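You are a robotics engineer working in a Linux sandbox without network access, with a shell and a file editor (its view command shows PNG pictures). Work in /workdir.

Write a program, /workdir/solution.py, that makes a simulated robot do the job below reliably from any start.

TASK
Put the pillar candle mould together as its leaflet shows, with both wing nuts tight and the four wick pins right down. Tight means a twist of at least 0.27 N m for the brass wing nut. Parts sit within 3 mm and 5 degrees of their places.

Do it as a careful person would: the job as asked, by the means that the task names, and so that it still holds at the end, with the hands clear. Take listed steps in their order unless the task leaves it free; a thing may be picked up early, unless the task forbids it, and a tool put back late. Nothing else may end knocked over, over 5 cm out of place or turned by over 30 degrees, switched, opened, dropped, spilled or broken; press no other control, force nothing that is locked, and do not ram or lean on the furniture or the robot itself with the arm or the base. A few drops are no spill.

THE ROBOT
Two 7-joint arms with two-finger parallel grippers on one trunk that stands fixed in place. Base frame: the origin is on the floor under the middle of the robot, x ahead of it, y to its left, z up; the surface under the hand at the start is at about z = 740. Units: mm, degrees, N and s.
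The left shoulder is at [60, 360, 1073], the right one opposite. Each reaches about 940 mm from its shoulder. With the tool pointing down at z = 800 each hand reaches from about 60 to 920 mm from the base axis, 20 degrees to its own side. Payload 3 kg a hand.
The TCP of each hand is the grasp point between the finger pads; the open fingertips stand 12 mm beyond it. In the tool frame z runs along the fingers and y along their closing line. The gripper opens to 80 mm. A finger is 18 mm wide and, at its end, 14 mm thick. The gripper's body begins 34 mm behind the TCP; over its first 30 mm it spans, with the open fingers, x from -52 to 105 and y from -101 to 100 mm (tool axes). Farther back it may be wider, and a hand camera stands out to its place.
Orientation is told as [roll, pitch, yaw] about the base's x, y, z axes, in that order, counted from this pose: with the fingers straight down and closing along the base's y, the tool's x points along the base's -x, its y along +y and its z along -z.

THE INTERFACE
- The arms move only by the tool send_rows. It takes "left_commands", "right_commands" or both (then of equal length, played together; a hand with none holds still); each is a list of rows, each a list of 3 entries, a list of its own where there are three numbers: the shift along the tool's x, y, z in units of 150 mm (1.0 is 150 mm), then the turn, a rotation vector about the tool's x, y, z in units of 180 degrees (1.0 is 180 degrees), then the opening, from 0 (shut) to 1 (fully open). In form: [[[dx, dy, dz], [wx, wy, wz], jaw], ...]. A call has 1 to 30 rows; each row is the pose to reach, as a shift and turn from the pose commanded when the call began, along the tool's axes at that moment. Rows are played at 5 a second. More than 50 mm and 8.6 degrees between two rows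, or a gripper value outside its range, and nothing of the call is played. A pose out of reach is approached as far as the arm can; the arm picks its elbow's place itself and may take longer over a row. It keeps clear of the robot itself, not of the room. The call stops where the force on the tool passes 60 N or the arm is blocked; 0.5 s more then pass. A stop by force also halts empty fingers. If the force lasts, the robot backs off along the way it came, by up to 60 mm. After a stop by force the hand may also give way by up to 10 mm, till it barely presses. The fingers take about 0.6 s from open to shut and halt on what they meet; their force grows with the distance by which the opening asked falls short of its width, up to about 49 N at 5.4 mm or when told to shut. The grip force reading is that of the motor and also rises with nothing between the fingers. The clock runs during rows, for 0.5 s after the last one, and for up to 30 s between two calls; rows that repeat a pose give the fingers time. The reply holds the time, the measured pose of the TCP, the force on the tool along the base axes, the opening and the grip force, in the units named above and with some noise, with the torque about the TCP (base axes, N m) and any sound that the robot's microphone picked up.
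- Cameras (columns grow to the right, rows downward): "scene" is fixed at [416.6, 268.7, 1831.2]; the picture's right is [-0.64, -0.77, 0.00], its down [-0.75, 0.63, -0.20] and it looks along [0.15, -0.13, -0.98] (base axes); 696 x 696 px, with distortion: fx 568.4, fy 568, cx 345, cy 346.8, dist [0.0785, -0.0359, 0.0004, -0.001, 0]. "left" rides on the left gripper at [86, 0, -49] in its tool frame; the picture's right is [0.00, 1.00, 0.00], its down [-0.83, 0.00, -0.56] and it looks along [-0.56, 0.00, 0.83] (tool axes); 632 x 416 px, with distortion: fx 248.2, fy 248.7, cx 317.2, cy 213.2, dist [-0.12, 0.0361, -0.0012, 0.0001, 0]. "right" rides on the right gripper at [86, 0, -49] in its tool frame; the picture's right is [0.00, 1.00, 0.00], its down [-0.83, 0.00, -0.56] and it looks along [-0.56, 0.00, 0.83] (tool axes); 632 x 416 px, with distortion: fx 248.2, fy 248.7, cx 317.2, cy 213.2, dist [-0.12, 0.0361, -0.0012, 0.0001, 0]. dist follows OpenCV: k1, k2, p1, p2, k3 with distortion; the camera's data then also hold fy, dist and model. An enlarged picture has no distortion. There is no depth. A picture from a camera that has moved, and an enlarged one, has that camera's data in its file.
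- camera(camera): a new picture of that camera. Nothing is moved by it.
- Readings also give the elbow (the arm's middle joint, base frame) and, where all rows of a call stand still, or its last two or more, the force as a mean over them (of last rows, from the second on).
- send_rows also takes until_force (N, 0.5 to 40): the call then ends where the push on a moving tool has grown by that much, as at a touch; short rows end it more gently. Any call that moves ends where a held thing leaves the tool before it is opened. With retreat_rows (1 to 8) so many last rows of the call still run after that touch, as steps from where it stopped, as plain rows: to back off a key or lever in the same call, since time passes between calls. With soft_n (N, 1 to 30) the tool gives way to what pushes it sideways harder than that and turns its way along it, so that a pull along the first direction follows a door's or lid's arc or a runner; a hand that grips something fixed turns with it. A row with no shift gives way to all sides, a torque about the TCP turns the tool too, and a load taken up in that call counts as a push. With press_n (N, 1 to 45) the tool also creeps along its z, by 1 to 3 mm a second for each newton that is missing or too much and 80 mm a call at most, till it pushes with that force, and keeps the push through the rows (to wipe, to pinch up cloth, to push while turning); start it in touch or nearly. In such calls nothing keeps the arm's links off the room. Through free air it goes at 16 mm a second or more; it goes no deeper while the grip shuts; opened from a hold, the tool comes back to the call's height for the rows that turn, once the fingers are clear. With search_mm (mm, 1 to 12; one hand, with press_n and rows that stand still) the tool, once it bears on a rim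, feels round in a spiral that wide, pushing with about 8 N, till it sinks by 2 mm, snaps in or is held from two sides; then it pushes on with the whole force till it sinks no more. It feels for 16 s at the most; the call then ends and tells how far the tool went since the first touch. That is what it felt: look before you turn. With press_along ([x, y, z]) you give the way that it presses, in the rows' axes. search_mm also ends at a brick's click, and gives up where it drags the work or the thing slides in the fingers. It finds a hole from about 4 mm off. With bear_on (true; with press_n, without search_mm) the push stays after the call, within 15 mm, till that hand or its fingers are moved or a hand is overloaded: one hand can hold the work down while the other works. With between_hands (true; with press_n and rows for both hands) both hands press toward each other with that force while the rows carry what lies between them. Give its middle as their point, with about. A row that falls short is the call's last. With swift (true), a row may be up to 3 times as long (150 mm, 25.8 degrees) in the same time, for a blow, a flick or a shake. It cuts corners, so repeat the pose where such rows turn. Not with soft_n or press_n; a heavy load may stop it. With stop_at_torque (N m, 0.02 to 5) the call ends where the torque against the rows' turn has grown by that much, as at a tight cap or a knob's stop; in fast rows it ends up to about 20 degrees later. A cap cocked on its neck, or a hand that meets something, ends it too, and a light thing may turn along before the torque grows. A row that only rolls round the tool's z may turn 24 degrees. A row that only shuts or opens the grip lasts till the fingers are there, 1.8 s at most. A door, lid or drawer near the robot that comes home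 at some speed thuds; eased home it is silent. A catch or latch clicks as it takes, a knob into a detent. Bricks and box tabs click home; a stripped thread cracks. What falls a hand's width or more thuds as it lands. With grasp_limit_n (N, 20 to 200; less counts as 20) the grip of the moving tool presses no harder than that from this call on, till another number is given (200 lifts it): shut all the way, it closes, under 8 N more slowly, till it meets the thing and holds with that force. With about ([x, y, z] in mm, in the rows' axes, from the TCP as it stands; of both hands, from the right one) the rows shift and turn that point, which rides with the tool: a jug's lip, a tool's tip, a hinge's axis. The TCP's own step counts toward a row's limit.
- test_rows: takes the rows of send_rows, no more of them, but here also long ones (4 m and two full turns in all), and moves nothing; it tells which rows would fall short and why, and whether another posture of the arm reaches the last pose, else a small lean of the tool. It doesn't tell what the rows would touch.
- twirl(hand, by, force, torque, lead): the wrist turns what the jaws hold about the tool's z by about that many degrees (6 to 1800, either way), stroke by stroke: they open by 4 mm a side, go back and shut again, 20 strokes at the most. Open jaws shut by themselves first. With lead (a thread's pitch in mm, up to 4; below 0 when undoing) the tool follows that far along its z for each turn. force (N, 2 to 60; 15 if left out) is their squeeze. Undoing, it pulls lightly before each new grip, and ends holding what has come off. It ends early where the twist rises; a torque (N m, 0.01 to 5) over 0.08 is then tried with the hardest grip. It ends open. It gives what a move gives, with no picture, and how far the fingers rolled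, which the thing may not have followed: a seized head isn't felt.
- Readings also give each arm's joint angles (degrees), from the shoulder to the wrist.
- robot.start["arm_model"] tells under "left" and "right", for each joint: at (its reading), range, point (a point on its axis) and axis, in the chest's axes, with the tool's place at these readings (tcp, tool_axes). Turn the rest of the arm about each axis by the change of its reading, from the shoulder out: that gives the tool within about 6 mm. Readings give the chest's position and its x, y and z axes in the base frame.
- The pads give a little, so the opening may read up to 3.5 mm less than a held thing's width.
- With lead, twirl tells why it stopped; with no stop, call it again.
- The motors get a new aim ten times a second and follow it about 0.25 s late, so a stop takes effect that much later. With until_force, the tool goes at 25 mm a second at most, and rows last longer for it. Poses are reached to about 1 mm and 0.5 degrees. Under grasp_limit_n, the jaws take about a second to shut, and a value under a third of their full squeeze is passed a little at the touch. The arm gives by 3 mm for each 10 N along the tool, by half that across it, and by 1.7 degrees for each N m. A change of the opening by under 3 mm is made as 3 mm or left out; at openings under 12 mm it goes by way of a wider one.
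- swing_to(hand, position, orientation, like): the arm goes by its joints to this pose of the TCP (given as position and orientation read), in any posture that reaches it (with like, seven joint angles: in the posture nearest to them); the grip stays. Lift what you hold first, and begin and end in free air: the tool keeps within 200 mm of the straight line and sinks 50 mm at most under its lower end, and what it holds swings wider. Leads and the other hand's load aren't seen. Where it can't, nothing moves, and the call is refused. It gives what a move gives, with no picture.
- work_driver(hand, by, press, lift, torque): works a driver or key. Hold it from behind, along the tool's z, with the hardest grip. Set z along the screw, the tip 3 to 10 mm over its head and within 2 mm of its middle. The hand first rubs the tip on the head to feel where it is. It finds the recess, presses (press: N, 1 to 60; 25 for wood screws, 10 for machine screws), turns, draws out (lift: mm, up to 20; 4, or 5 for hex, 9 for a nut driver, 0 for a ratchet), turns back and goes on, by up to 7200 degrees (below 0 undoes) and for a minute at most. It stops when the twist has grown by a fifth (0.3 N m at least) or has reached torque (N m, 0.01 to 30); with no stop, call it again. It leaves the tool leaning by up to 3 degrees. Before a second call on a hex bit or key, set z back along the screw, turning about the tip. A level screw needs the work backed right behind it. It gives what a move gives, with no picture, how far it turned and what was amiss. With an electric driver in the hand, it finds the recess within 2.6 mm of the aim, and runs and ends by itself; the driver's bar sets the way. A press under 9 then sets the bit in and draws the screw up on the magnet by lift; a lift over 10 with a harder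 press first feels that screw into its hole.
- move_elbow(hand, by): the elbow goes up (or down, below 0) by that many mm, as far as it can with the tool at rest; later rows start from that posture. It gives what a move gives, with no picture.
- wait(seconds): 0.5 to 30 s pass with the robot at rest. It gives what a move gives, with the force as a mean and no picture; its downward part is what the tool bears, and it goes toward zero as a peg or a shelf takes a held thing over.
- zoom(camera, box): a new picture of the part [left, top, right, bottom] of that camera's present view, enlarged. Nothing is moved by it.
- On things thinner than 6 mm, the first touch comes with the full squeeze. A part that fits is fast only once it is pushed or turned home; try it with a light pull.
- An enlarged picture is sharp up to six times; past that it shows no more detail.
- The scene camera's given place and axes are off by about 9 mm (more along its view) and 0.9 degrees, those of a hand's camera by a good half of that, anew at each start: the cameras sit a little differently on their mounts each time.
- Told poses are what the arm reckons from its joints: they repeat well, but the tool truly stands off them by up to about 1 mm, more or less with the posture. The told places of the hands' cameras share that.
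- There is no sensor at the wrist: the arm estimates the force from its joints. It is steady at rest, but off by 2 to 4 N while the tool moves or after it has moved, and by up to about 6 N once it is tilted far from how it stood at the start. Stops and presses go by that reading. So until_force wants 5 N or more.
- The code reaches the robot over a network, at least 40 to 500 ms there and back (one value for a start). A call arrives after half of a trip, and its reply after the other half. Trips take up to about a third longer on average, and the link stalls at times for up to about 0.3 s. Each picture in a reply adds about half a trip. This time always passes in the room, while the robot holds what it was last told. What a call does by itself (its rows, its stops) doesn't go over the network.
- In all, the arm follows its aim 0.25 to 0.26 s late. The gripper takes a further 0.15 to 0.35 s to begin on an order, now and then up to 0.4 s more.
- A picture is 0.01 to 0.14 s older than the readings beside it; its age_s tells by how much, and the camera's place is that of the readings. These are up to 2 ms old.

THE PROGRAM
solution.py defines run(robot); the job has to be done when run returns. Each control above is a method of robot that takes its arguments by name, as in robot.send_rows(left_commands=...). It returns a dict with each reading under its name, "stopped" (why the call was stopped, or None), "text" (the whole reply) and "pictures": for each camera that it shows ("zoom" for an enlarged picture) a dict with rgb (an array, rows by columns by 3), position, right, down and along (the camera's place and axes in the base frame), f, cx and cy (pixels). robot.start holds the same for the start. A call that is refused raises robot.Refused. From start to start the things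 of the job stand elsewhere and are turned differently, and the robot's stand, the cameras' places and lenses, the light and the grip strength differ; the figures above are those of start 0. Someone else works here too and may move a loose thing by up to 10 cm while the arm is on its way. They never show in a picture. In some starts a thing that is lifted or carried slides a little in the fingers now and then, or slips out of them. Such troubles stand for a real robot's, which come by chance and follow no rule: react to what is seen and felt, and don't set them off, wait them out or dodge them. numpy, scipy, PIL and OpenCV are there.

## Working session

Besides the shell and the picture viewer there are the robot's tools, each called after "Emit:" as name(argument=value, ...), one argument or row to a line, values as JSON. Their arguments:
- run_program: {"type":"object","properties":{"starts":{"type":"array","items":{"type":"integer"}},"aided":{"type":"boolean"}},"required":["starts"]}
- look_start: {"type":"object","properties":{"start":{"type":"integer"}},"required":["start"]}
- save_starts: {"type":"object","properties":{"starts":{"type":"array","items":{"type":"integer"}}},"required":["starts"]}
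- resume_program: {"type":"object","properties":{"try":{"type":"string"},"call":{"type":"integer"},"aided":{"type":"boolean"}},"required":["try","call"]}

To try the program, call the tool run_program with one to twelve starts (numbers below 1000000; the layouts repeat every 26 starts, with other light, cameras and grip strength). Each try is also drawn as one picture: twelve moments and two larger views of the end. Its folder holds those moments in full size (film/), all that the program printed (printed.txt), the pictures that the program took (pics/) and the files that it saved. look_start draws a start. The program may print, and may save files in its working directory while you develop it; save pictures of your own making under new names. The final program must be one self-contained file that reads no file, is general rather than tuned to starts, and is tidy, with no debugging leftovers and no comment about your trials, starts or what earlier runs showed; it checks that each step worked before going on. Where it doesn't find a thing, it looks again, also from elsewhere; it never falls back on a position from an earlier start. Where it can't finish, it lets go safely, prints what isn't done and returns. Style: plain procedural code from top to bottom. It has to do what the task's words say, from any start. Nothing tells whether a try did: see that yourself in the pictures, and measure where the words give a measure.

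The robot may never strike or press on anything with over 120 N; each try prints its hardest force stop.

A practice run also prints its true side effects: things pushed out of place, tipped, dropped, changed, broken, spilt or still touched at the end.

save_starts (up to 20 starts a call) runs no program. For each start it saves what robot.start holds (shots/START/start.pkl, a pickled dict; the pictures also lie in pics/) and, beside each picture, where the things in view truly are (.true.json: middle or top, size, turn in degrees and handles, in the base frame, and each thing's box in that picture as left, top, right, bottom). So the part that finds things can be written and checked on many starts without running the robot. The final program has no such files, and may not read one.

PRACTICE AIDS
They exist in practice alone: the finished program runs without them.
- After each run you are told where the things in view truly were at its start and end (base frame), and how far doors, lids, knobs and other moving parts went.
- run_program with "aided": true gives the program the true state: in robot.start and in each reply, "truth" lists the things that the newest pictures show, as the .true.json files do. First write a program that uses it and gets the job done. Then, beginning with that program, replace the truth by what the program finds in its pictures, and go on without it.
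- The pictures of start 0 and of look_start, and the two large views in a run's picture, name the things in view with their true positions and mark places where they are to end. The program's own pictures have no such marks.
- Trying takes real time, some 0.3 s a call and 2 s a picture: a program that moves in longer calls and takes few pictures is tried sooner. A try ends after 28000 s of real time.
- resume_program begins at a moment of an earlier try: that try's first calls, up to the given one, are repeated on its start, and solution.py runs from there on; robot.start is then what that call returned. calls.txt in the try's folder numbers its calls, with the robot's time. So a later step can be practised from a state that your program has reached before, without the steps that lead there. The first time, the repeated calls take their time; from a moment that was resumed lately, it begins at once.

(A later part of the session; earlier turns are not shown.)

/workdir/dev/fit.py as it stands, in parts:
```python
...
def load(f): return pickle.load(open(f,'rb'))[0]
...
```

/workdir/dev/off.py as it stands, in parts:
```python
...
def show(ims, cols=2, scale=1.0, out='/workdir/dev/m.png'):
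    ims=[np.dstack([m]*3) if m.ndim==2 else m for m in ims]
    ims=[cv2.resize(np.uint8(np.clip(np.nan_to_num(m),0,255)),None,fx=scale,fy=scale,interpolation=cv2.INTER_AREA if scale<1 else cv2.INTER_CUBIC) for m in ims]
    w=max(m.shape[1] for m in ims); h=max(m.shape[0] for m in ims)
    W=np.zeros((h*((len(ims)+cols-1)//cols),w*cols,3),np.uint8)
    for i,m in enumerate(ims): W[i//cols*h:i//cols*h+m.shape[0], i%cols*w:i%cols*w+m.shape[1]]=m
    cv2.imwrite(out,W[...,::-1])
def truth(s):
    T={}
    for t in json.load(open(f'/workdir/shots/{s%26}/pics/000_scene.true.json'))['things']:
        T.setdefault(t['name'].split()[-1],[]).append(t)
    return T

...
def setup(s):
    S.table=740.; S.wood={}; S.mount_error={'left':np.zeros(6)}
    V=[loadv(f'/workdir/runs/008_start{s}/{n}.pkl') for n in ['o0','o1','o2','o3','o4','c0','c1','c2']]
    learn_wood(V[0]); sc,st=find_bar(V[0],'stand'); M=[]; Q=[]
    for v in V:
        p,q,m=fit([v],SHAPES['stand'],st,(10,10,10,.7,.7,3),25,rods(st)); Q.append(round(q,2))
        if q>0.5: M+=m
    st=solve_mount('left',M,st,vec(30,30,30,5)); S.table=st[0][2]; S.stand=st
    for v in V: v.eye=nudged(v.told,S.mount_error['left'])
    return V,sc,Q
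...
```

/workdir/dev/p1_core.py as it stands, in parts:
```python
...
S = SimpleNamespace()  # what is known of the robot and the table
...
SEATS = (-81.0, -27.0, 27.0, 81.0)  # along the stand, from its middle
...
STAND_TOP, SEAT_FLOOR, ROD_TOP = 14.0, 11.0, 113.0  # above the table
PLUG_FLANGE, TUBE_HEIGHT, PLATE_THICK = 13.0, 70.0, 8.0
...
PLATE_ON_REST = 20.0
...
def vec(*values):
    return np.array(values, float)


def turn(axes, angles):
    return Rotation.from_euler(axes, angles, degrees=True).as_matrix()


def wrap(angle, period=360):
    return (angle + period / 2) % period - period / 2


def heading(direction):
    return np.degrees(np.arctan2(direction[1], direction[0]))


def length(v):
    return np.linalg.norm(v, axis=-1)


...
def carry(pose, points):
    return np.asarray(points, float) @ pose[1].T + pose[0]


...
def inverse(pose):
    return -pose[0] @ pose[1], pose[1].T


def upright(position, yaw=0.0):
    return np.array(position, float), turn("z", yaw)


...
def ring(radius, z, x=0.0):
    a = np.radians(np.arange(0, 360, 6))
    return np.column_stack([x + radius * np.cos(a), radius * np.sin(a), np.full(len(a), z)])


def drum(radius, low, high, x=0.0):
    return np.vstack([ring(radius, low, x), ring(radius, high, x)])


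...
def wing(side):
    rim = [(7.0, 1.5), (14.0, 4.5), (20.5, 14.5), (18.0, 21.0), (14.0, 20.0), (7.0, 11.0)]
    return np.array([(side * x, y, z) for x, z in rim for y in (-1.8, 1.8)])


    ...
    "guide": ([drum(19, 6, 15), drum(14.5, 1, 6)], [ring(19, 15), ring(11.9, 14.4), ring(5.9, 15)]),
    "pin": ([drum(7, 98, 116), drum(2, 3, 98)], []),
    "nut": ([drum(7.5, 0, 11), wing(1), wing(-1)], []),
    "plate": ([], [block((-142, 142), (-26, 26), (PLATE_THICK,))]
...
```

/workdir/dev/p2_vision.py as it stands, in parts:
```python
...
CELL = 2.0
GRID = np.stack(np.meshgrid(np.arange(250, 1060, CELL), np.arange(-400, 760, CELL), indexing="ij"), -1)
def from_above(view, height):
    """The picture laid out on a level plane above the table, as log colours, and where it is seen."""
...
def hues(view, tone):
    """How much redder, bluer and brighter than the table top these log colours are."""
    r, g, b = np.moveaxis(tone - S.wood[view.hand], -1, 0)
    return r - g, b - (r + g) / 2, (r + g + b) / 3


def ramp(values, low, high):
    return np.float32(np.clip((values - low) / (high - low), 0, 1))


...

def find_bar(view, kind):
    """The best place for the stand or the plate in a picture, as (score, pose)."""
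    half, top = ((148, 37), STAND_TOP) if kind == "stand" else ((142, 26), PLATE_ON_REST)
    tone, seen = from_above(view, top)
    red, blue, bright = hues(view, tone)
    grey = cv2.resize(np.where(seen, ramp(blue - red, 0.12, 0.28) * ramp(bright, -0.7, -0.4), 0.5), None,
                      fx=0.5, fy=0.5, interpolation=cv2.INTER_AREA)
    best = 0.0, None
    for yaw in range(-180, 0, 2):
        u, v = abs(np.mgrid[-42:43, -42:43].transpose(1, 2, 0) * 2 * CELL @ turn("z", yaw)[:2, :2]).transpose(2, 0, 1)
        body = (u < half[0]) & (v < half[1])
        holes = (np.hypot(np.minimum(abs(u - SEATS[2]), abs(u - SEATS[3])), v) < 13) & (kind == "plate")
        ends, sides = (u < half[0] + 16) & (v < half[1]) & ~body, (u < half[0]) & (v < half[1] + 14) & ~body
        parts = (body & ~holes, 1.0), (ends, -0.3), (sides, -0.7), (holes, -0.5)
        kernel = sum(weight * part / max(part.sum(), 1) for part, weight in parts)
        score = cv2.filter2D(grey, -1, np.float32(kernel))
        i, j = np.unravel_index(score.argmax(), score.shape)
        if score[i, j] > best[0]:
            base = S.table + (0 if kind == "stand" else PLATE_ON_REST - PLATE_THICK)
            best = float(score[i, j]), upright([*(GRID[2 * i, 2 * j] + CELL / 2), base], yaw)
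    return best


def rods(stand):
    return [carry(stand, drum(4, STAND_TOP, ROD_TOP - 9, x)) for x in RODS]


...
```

View /workdir/dev/m.png

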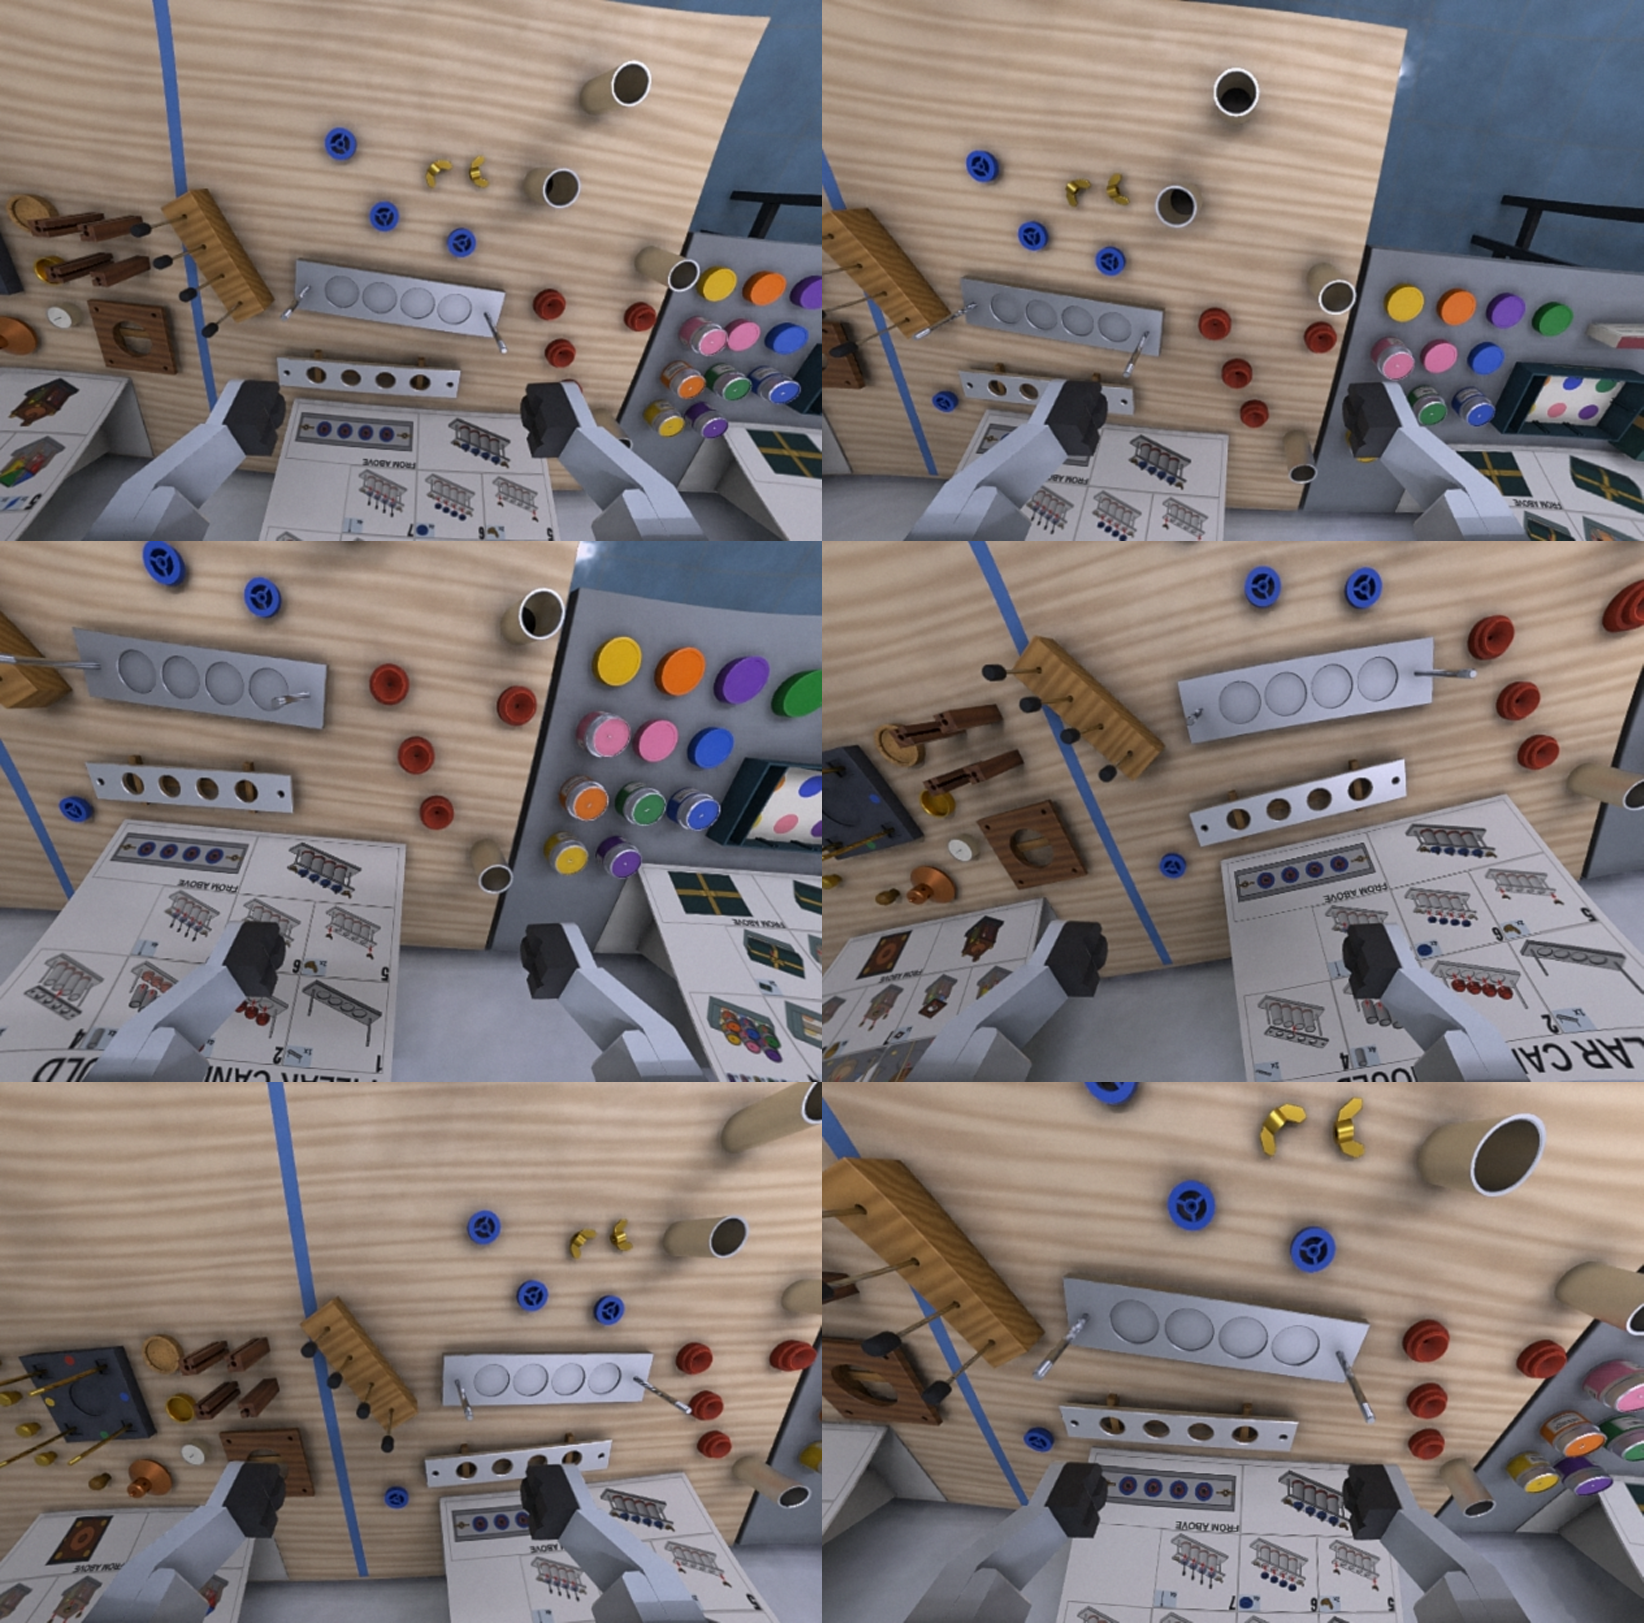

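```bash
cd /workdir/dev; python3 - <<'E'
import re
s=open('p1_core.py').read()
s=s.replace("rim = [(7.0, 1.5), (14.0, 4.5), (20.5, 14.5), (18.0, 21.0), (14.0, 20.0), (7.0, 11.0)]","rim = [(7.8, 1.3), (13.8, 4.1), (19.5, 13.7), (17.6, 20.4), (12.2, 19.6), (7.4, 11.8)]")
s=s.replace('"pin": ([drum(7, 98, 116), drum(2, 3, 98)], []),','"pin": ([drum(6.4, 100.6, 116), drum(1.8, 3, 100)], []),').replace("drum(7.5, 0, 11), wing","drum(7.9, 0, 11), wing")
open('p1_core.py','w').write(s)
import json,glob
for s in range(16):
    t=json.load(open(f'/workdir/shots/{s}/pics/000_scene.true.json'))['things']
    print(s, set((x['name'].split()[-1],x['tilt']) for x in t))
E
cat > t4.py <<'E'
exec(open('off.py').read())
ims=[]
for s in (26,12,10):
    V,sc,Q=setup(s)
    for k in (0,):
        tone,seen=from_above(V[k],8)
        red,blue,bright=hues(V[k],tone)
        ims+= [np.exp(tone)*seen[...,None], (128+red*128)*seen,(128+blue*128)*seen,(128+bright*100)*seen]
show([m[::-1,::-1] for m in ims],4,0.85)
E
python3 t4.py
```

```text
0 {('guide', 0), ('pin', 1), ('stand', 0), ('tube', 0), ('plug', 0)}
1 {('guide', 0), ('pin', 1), ('stand', 0), ('tube', 0), ('plug', 0)}
2 {('guide', 0), ('pin', 1), ('stand', 0), ('tube', 0), ('plug', 0)}
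3 {('guide', 0), ('pin', 1), ('stand', 0), ('tube', 0), ('plug', 0)}
4 {('guide', 0), ('pin', 1), ('stand', 0), ('tube', 0), ('plug', 0)}
5 {('guide', 0), ('pin', 1), ('stand', 0), ('tube', 0), ('plug', 0)}
6 {('guide', 0), ('pin', 1), ('stand', 0), ('tube', 0), ('plug', 0)}
7 {('guide', 0), ('pin', 1), ('stand', 0), ('tube', 0), ('plug', 0)}
8 {('guide', 0), ('pin', 1), ('stand', 0), ('tube', 0), ('plug', 0)}
9 {('guide', 0), ('pin', 1), ('stand', 0), ('tube', 0), ('plug', 0)}
10 {('guide', 0), ('pin', 1), ('stand', 0), ('tube', 0), ('plug', 0)}
11 {('guide', 0), ('pin', 1), ('stand', 0), ('tube', 0), ('plug', 0)}
12 {('guide', 0), ('pin', 1), ('stand', 0), ('tube', 0), ('plug', 0)}
13 {('guide', 0), ('pin', 1), ('stand', 0), ('tube', 0), ('plug', 0)}
14 {('guide', 0), ('pin', 1), ('stand', 0), ('tube', 0), ('plug', 0)}
15 {('guide', 0), ('pin', 1), ('stand', 0), ('tube', 0), ('plug', 0)}
```

View /workdir/dev/m.png

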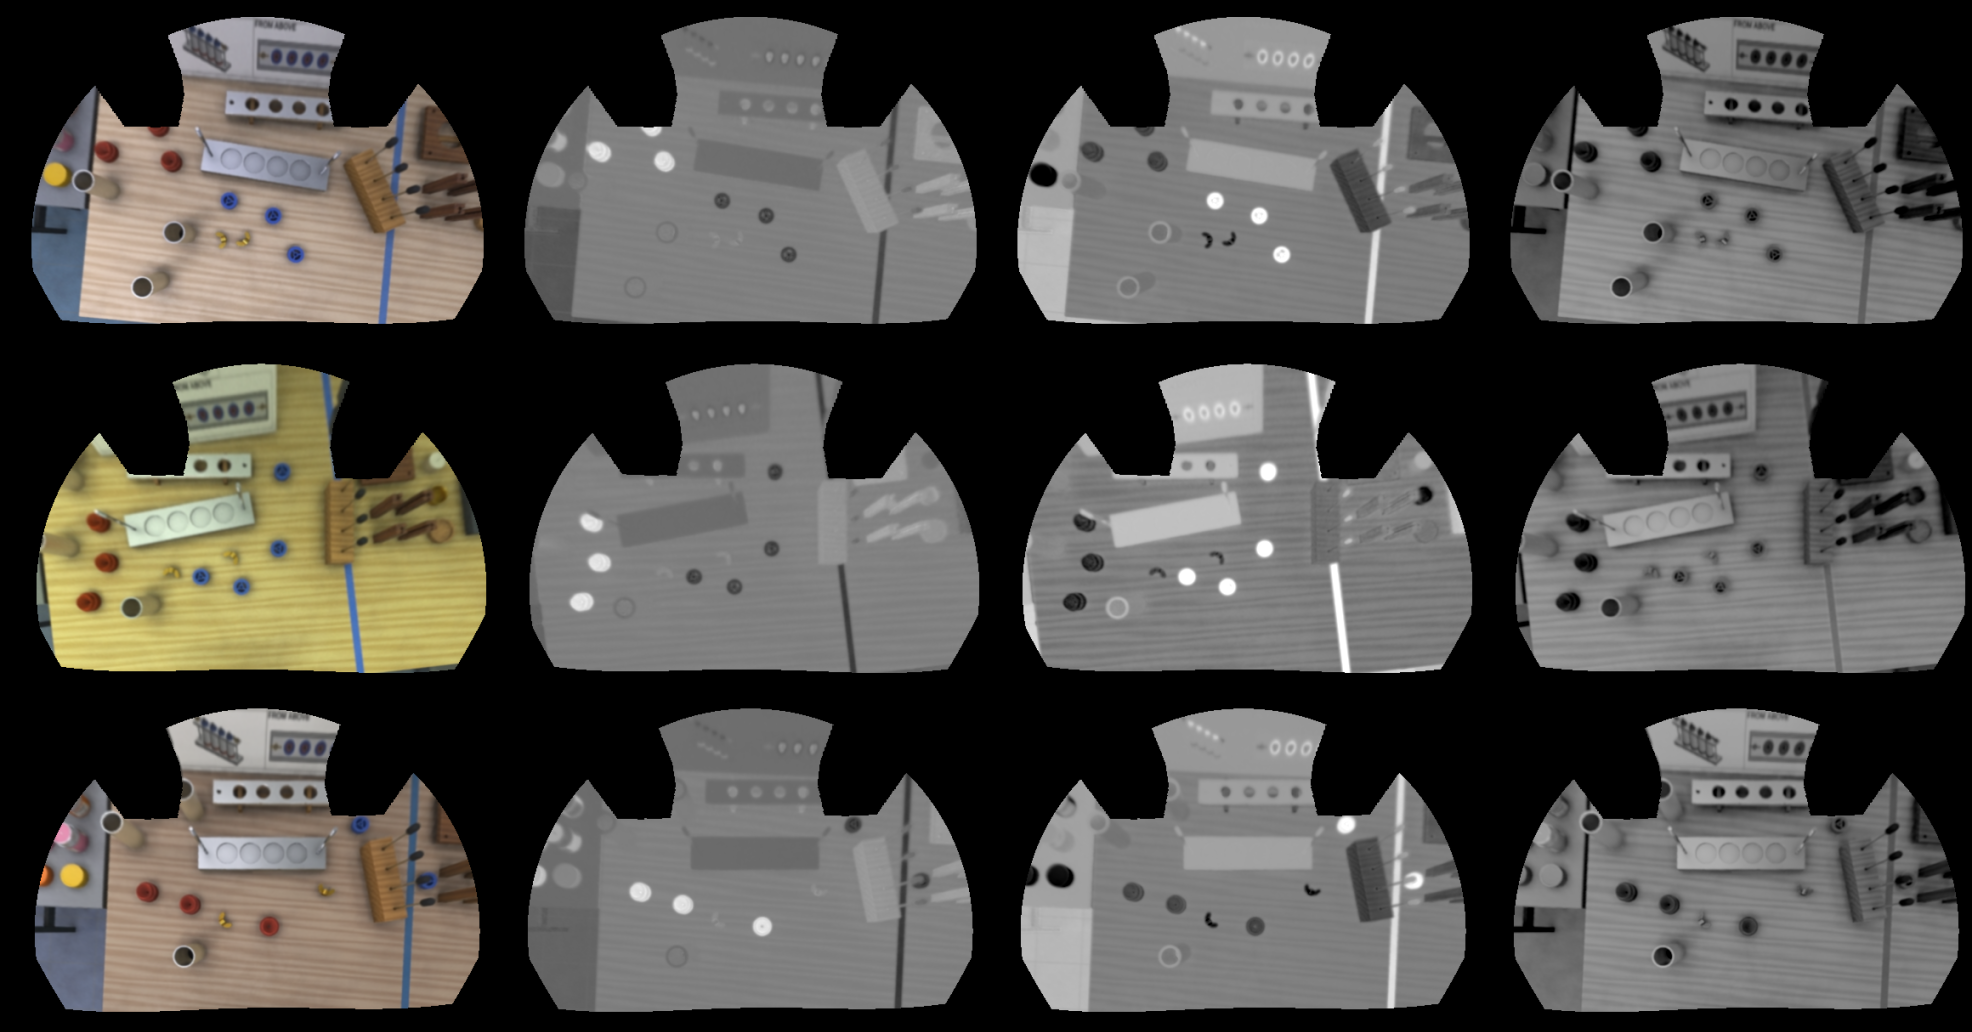

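```bash
cd /workdir/dev; cat > p3_find.py <<'E'


def average(image, inner, outer, sector=None):
    """The mean of a map over a ring round each cell, or over one eighth of that ring."""
    reach = int(outer / CELL) + 1
    x, y = np.mgrid[-reach:reach + 1, -reach:reach + 1] * CELL
    kernel = (np.hypot(x, y) >= inner) & (np.hypot(x, y) < outer)
    if sector is not None:
        kernel &= abs(wrap(heading((x, y)) - 45 * sector)) < 30
    return cv2.filter2D(np.float32(image), -1, np.float32(kernel / kernel.sum()))


def likeness(view, kind):
    """A map of how much each place looks like a loose part of this kind, and where it can tell."""
    tone, seen = from_above(view, LOOKS_AT[kind])
    red, blue, bright = hues(view, tone)
    if kind == "plug":
        cue = ramp(red, 0.35, 0.6) * ramp(-bright, 0.1, 0.4)
        score = average(cue, 0, 20) - average(cue, 31, 37)
    elif kind == "guide":
        cue = ramp(blue - red, 0.6, 1.0)
        score = np.sort([average(cue, 11, 18, k) for k in range(8)], axis=0)[1] - average(cue, 25, 31)
    elif kind == "tube":
        cue = bright + 0.7 * (blue - red)
        rims = [average(cue, 19, 22.5, k) - average(cue, 11, 16, k) for k in range(8)]
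        score = ramp(np.min(rims, axis=0), 0.1, 0.8) * ramp(-average(bright, 0, 14), 0.3, 0.7)
    elif kind == "nut":
        cue = ramp(-blue - 0.5 * red.clip(0), 0.12, 0.35) * ramp(-red, -0.45, -0.3)
        score = 2.2 * (average(cue, 0, 17) - 1.5 * average(cue, 26, 34))
    else:
        cue = ramp(-bright, 0.8, 1.2) * ramp(-abs(red + 0.15), -0.4, -0.25)
        score = average(cue, 0, 6) - average(cue, 13, 18)
    return score.clip(0, 1), average(seen, 0, 14 if kind == "pin" else 26) > 0.99


def spot(views, kind):
    """The places that look like a part of this kind in these pictures, as (score, xy), best first."""
    scores, seen = np.swapaxes([likeness(view, kind) for view in views], 0, 1)
    score = (scores * seen).sum(0) / np.maximum(seen.sum(0), min(len(views), 1.5))
    found = []
    while score.max() > 0.15 and len(found) < 12:
        best = np.unravel_index(score.argmax(), score.shape)
        apart = length(GRID - GRID[best])
        weights = (score - 0.7 * score[best]).clip(0) * (apart < 14)
        found.append((float(score[best]), np.tensordot(weights, GRID, 2) / weights.sum()))
        score[apart < 30] = 0
    return found


LOOKS_AT = {"plug": 14.0, "guide": 13.0, "tube": TUBE_HEIGHT, "nut": 9.0, "pin": 113.0}
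E
cat > t4.py <<'E'
exec(open('off.py').read())
import time
for s in (26,12,10,14,3,6):
    V,sc,Q=setup(s); T=truth(s); print('==',s)
    for kind in LOOKS_AT:
        t=time.time(); F=spot(V[:5],kind); out=[]
        for sc,xy in F[:7]:
            d=min([length(xy-np.array(x['centre'][:2])) for x in T.get(kind,[])]+[999])
            out.append(f'{sc:.2f}'+(f'[{d:.0f}]' if d<12 else f'({xy[0]:.0f},{xy[1]:.0f})'))
        print(kind,' '.join(out), f'{time.time()-t:.1f}s')
E
python3 t4.py
```

```text
== 26
plug 1.00[4] 1.00[5] 1.00[6] 0.99[5] 0.59(654,702) 0.25(826,625) 0.3s
guide 0.99[2] 0.98[2] 0.97[1] 0.97[3] 0.34(835,715) 0.28(831,758) 0.19(542,575) 0.6s
tube 1.00[1] 1.00[2] 1.00[3] 0.67[3] 0.48(815,410) 0.33(698,487) 0.33(749,386) 0.8s
nut 1.00(493,183) 1.00(493,237) 1.00(628,-393) 0.92(644,612) 0.71(653,641) 0.67(914,620) 0.63(529,-135) 0.3s
pin 0.99[3] 0.98[3] 0.98(665,-85) 0.98[2] 0.57(535,631) 0.56(493,657) 0.54(499,715) 0.3s
== 12
plug 1.00[5] 1.00[4] 0.95[4] 0.66[6] 0.3s
guide 1.00[1] 0.99[1] 0.99[1] 0.98[1] 0.31(1057,322) 0.20(426,667) 0.19(287,-322) 0.6s
tube 1.00[1] 1.00[2] 0.67[1] 0.67[2] 0.53(847,593) 0.50(454,523) 0.50(532,487) 0.8s
nut 1.00(522,354) 1.00(699,-271) 1.00(758,754) 0.99(559,213) 0.67(509,726) 0.23(724,-275) 0.3s
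pin 0.93(698,-34) 0.88[2] 0.82[1] 0.76[1] 0.64(633,-265) 0.62(705,-257) 0.62(606,-360) 0.3s
== 10
plug 1.00[6] 1.00[1] 0.99[1] 0.99[2] 0.3s
guide 0.98[1] 0.97[1] 0.95[3] 0.81[1] 0.54(703,733) 0.32(719,758) 0.30(797,682) 0.6s
tube 1.00[1] 1.00[0] 1.00[1] 1.00[1] 0.48(561,407) 0.33(497,128) 0.33(594,407) 0.8s
nut 1.00(508,231) 1.00(579,-6) 0.96(618,592) 0.82(566,-296) 0.67(746,-355) 0.67(881,589) 0.63(525,-137) 0.3s
pin 0.87(666,-120) 0.84[1] 0.82[3] 0.81[3] 0.56(518,621) 0.55(478,716) 0.52(515,665) 0.2s
== 14
plug 0.99[3] 0.99[3] 0.99[5] 0.84[3] 0.35(666,701) 0.3s
guide 1.00[1] 0.99[0] 0.87[1] 0.77[3] 0.66(754,758) 0.47(847,758) 0.39(846,710) 0.6s
tube 1.00[1] 1.00[1] 1.00[2] 0.67[1] 0.50(501,388) 0.48(804,444) 0.33(493,299) 0.8s
nut 1.00(580,168) 1.00(583,323) 1.00(608,-392) 0.93(652,612) 0.76(662,641) 0.67(922,614) 0.57(714,-256) 0.3s
pin 0.98[3] 0.97(808,-130) 0.97[2] 0.95[2] 0.63(583,-383) 0.62(510,-375) 0.58(504,656) 0.2s
== 3
plug 0.99[2] 0.98[3] 0.98[3] 0.92[4] 0.2s
guide 0.97[1] 0.96[2] 0.95[1] 0.93[1] 0.51(745,747) 0.33(838,693) 0.20(551,554) 0.6s
tube 1.00[1] 0.97[0] 0.96[2] 0.59[1] 0.33(469,304) 0.33(472,268) 0.33(539,361) 0.8s
nut 1.00(572,31) 0.99(655,608) 0.87(658,676) 0.84(592,265) 0.67(828,606) 0.67(918,599) 0.62(557,-169) 0.3s
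pin 0.84[4] 0.81[3] 0.80[1] 0.76(691,-183) 0.54(537,626) 0.54(841,577) 0.53(502,728) 0.2s
== 6
plug 0.98[3] 0.98[3] 0.97[4] 0.97[5] 0.2s
guide 0.95[1] 0.95[0] 0.94[1] 0.55(616,721) 0.52[4] 0.42(708,749) 0.18(708,658) 0.6s
tube 1.00[2] 0.96[1] 0.95[2] 0.89[1] 0.40(390,283) 0.39(842,433) 0.33(413,46) 0.8s
nut 1.00(468,145) 1.00(501,252) 1.00(543,535) 0.67(800,578) 0.52(791,537) 0.52(549,561) 0.42(537,626) 0.3s
pin 0.65[3] 0.62[2] 0.61[2] 0.57(640,685) 0.54(449,656) 0.53(433,627) 0.53(732,-259) 0.3s
```

```bash
cd /workdir/dev; python3 - <<'E'
s=open('p2_vision.py').read()
a=s.index('def find_bar'); b=s.index('def rods')
new='''def mosaic(views, height, cue):
    """The mean of a colour cue over the pictures that show each place, and where any does."""
    total, count = 0, 0
    for view in views:
        tone, seen = from_above(view, height)
        total, count = total + seen * cue(*hues(view, tone)), count + seen
    return total / np.maximum(count, 1), count > 0


def find_bar(views, kind):
    """The best place for the stand, the plate or the leaflet's foot, as (score, pose)."""
    half, top = {"stand": ((148, 37), STAND_TOP), "plate": ((142, 26), PLATE_ON_REST), "leaflet": ((210, 6), 5)}[kind]
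    grey, seen = mosaic(views, top, lambda red, blue, bright: ramp(blue - red, 0.12, 0.28) * ramp(bright, -0.7, -0.4))
    grey = cv2.resize(np.float32(np.where(seen, grey, 0.4)), None, fx=0.5, fy=0.5, interpolation=cv2.INTER_AREA)
    best = 0.0, None
    for yaw in range(-180, 0, 2):
        u, v = (np.mgrid[-58:59, -58:59].transpose(1, 2, 0) * 2 * CELL @ turn("z", yaw)[:2, :2]).transpose(2, 0, 1)
        u, beyond, v = abs(u), (v > 0) & (kind == "leaflet"), abs(v)
        body = (u < half[0]) & (v < half[1])
        holes = (np.hypot(np.minimum(abs(u - SEATS[2]), abs(u - SEATS[3])), v) < 13) & (kind == "plate")
        ends, sides = (u < half[0] + 16) & (v < half[1]) & ~body, (u < half[0]) & (v < half[1] + 14) & ~body
        parts = (body & ~holes, 1.0), (ends, -0.3), (sides & ~beyond, -0.7), (holes, -0.5)
        kernel = sum(weight * part / max(part.sum(), 1) for part, weight in parts)
        score = cv2.filter2D(grey, -1, np.float32(kernel))
        i, j = np.unravel_index(score.argmax(), score.shape)
        if score[i, j] > best[0]:
            base = S.table + (PLATE_ON_REST - PLATE_THICK) * (kind == "plate")
            best = float(score[i, j]), upright([*(GRID[2 * i, 2 * j] + CELL / 2), base], yaw)
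    return best


def find_bench(views):
    """The work place: a pose on the tape with x along it, and the width from there to the table's edge."""
    tape, seen = mosaic(views, 0, lambda red, blue, bright: ramp(blue - red, 0.4, 0.7))
    wood, _ = mosaic(views, 0, lambda red, blue, bright: ramp(-abs(blue - red), -0.25, -0.15))

    def profile(cue, yaw):
        bins = np.int32((GRID[seen] - (650, 0)) @ turn("z", yaw)[:2, 1] / 4 + 200.5).clip(0, 449)
        return np.bincount(bins, cue[seen], 450) / np.maximum(np.bincount(bins, minlength=450), 200)

    def stripes(yaw):
        across = np.convolve(profile(tape, yaw), np.ones(3) / 3, "same")
        return (across - np.maximum(np.roll(across, 5), np.roll(across, -5)))[:260]
    yaw = max(np.arange(-25, 25.1, 0.5), key=lambda angle: stripes(angle).max())
    middle = stripes(yaw).argmax()
    bare = profile(wood, yaw)[middle:]
    width = 4 * (np.convolve(bare, np.r_[-np.ones(10), np.ones(10)], "same")[125:].argmax() + 125)
    return upright(vec(650, 0, S.table) + turn("z", yaw)[:, 1] * 4 * (middle - 200), yaw), width


'''
s=s[:a]+new+s[b:]
open('p2_vision.py','w').write(s)
s=open('off.py').read().replace("find_bar(V[0],'stand')","find_bar(V[:5],'stand')"); open('off.py','w').write(s)
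E
cat > t4.py <<'E'
exec(open('off.py').read())
import time
ims=[]
for s in (26,12,10,14,3,6):
    V,sc,Q=setup(s); T=truth(s); t=time.time()
    b,w=find_bench(V[:5]); pl=find_bar(V[:5],'plate'); lf=find_bar(V[:5],'leaflet')
    f=lambda p:(carry(inverse(b),p[0])[:2].round(), round(wrap(heading(p[1][:,0])-heading(b[1][:,0])),1))
    print(s,round(sc,2),b[0],heading(b[1][:,0]).round(1),w,'stand',f(S.stand),'plate',round(pl[0],2),f(pl[1]),'leaf',round(lf[0],2),f(lf[1]),round(time.time()-t,1))
    tot=0;cnt=0
    for v in V[:5]:
        tone,seen=from_above(v,3); tot=tot+np.exp(tone)*seen[...,None]; cnt=cnt+seen[...,None]
    im=np.uint8((tot/np.maximum(cnt,1)).clip(0,255)).copy()
    def line(p,a,c):
        A,B=[(carry(p,x)[:2]-GRID[0,0])/CELL for x in (a,c)]; cv2.line(im,(int(A[1]),int(A[0])),(int(B[1]),int(B[0])),(255,0,255),1)
    line(b,(-400,0,0),(400,0,0)); line(b,(-400,w,0),(400,w,0)); line(lf[1],(-210,-6,0),(210,-6,0)); line(pl[1],(-142,0,0),(142,0,0))
    ims.append(im[::-1,::-1])
show(ims,3,1.15)
E
python3 t4.py; df -h /workdir | tail -1; nproc
```

```text
26 0.9 [ 633.13 -175.19  741.56] -5.5 728 stand (array([  6., 311.]), np.float64(-93.9)) plate 0.85 (array([140., 275.]), np.float64(-88.5)) leaf 0.83 (array([212., 362.]), np.float64(-90.5)) 1.6
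12 0.74 [656.34 -51.61 746.83] 7.0 732 stand (array([ 32., 362.]), np.float64(-86.3)) plate 0.67 (array([150., 345.]), np.float64(-97.0)) leaf 0.79 (array([219., 349.]), np.float64(-89.0)) 1.6
10 0.81 [ 640.58 -215.79  749.32] -2.5 728 stand (array([ 11., 360.]), np.float64(-87.6)) plate 0.78 (array([148., 336.]), np.float64(-87.5)) leaf 0.84 (array([211., 362.]), np.float64(-89.5)) 1.6
14 0.83 [ 628.55 -174.69  733.91] -7.0 728 stand (array([ -2., 367.]), np.float64(-86.6)) plate 0.81 (array([114., 368.]), np.float64(-87.0)) leaf 0.82 (array([192., 362.]), np.float64(-87.0)) 1.5
3 0.84 [ 634.31 -199.38  732.51] -4.5 732 stand (array([ 21., 380.]), np.float64(-92.8)) plate 0.76 (array([136., 316.]), np.float64(-85.5)) leaf 0.83 (array([220., 327.]), np.float64(-89.5)) 1.6
6 0.8 [ 669.46 -247.24  735.95] 4.5 728 stand (array([-23., 382.]), np.float64(-94.0)) plate 0.79 (array([128., 287.]), np.float64(-90.5)) leaf 0.75 (array([213., 341.]), np.float64(-90.5)) 1.5
/dev/vda        252G  1.7G   80G   3% /
2
```

View /workdir/dev/m.png

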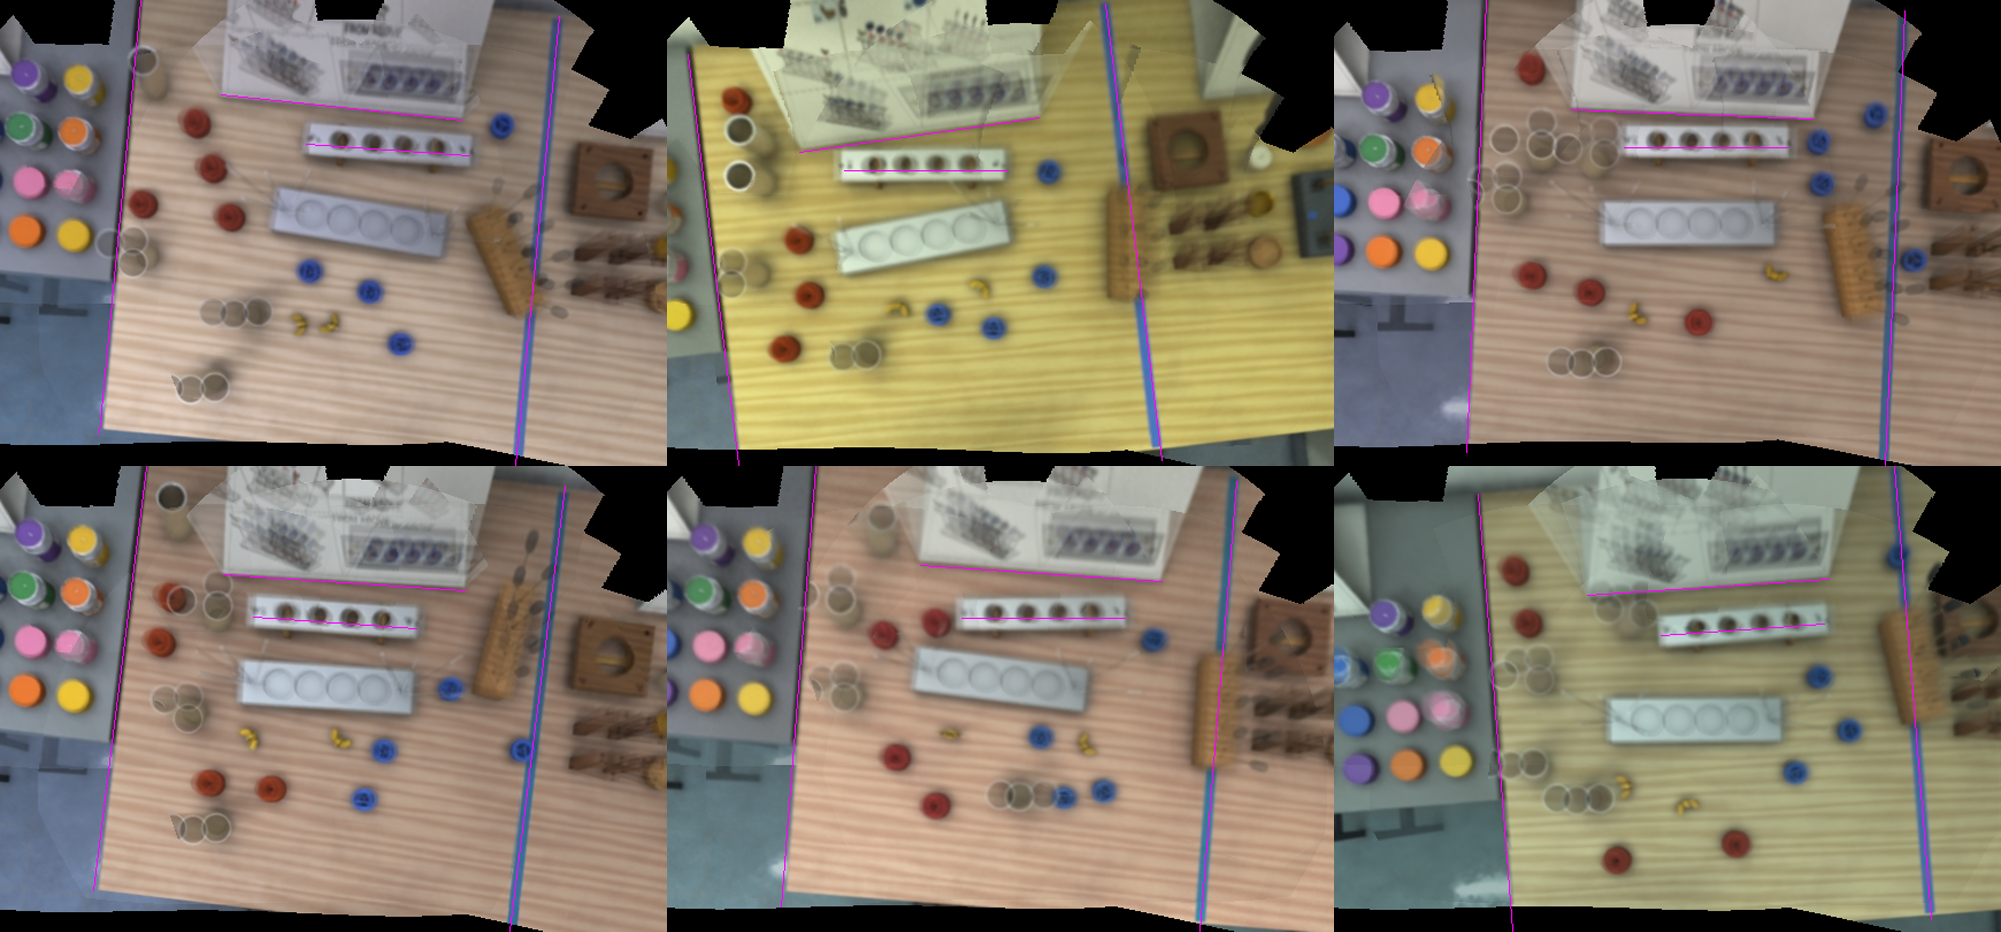

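```bash
cd /workdir/dev
python3 - <<'E'
import pickle
s=pickle.load(open('/workdir/shots/0/start.pkl','rb'))
for j in s['arm_model']['left']['joints'] if 'joints' in s['arm_model']['left'] else s['arm_model']['left'].items(): print(j)
import json,numpy as np
for k in range(16):
    t=json.load(open(f'/workdir/shots/{k}/pics/000_scene.true.json'))['things']
    P=np.array([x['centre'][:2] for x in t if 'pin'==x['name'].split()[-1]]); P=np.vstack([P,2*P[2]-P[1]])
    st=[x for x in t if 'stand' in x['name']][0]; a=np.radians(st['yaw']); seats=np.array(st['centre'][:2])+np.outer([-81,-27,27,81],[np.cos(a),np.sin(a)])
    print(k,'pinsL',np.linalg.norm(P-(60,360),axis=1).round(),'pinsR',np.linalg.norm(P-(60,-360),axis=1).round(),'seatsR',np.linalg.norm(seats-(60,-360),axis=1).round())
E
```

```text
('at', [12.8, 13.17, 4.31, 106.36, -1.14, 60.53, 17.71])
('range', [[-164.0, 164.0], [-99.0, 99.0], [-164.0, 164.0], [6.0, 174.0], [-164.0, 164.0], [-33.0, 179.0], [-209.0, 119.0]])
('point', [[60.0, 360.0, 0.0], [60.0, 360.0, 0.0], [130.2, 344.0, 307.7], [206.9, 320.3, 288.9], [564.8, 208.8, 171.7], [564.8, 208.8, 171.7], [648.7, 182.3, 64.7]])
('axis', [[0.0, 0.0, -1.0], [0.2216, 0.9751, 0.0], [-0.2222, 0.0505, -0.9737], [0.2923, 0.9562, -0.0171], [-0.8299, 0.2625, 0.4923], [0.3016, 0.9534, 0.0002], [0.0003, -0.0003, 1.0]])
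('slides', [False, False, False, False, False, False, False])
('tcp', [648.7, 182.3, -35.3])
('tool_axes', [[-1.0, -0.0028, 0.0003], [-0.0028, 1.0, 0.0003], [-0.0003, 0.0003, -1.0]])
0 pinsL [695. 710. 727. 746.] pinsR [533. 575. 620. 665.] seatsR [848. 807. 766. 728.]
1 pinsL [748. 777. 807. 839.] pinsR [570. 610. 654. 697.] seatsR [781. 744. 709. 677.]
2 pinsL [862. 879. 897. 917.] pinsR [713. 754. 797. 839.] seatsR [848. 810. 775. 742.]
3 pinsL [738. 769. 802. 835.] pinsR [533. 572. 613. 656.] seatsR [886. 845. 805. 767.]
4 pinsL [810. 846. 884. 923.] pinsR [565. 602. 642. 683.] seatsR [811. 770. 732. 695.]
5 pinsL [635. 667. 701. 736.] pinsR [577. 613. 653. 693.] seatsR [882. 842. 803. 766.]
6 pinsL [840. 861. 883. 908.] pinsR [589. 630. 674. 719.] seatsR [798. 760. 724. 691.]
7 pinsL [793. 835. 879. 923.] pinsR [639. 663. 693. 724.] seatsR [822. 783. 747. 713.]
8 pinsL [796. 834. 873. 912.] pinsR [678. 713. 752. 791.] seatsR [864. 826. 789. 755.]
9 pinsL [812. 846. 883. 920.] pinsR [674. 713. 755. 797.] seatsR [848. 806. 765. 726.]
10 pinsL [695. 718. 743. 769.] pinsR [521. 563. 606. 650.] seatsR [842. 805. 771. 739.]
11 pinsL [720. 749. 779. 811.] pinsR [638. 678. 721. 764.] seatsR [889. 854. 821. 789.]
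12 pinsL [641. 674. 709. 746.] pinsR [602. 638. 677. 717.] seatsR [942. 907. 874. 843.]
13 pinsL [731. 762. 795. 829.] pinsR [616. 656. 698. 740.] seatsR [775. 742. 712. 684.]
14 pinsL [769. 808. 850. 891.] pinsR [677. 710. 747. 784.] seatsR [883. 842. 804. 767.]
15 pinsL [802. 833. 866. 899.] pinsR [657. 697. 740. 784.] seatsR [827. 788. 752. 717.]
```

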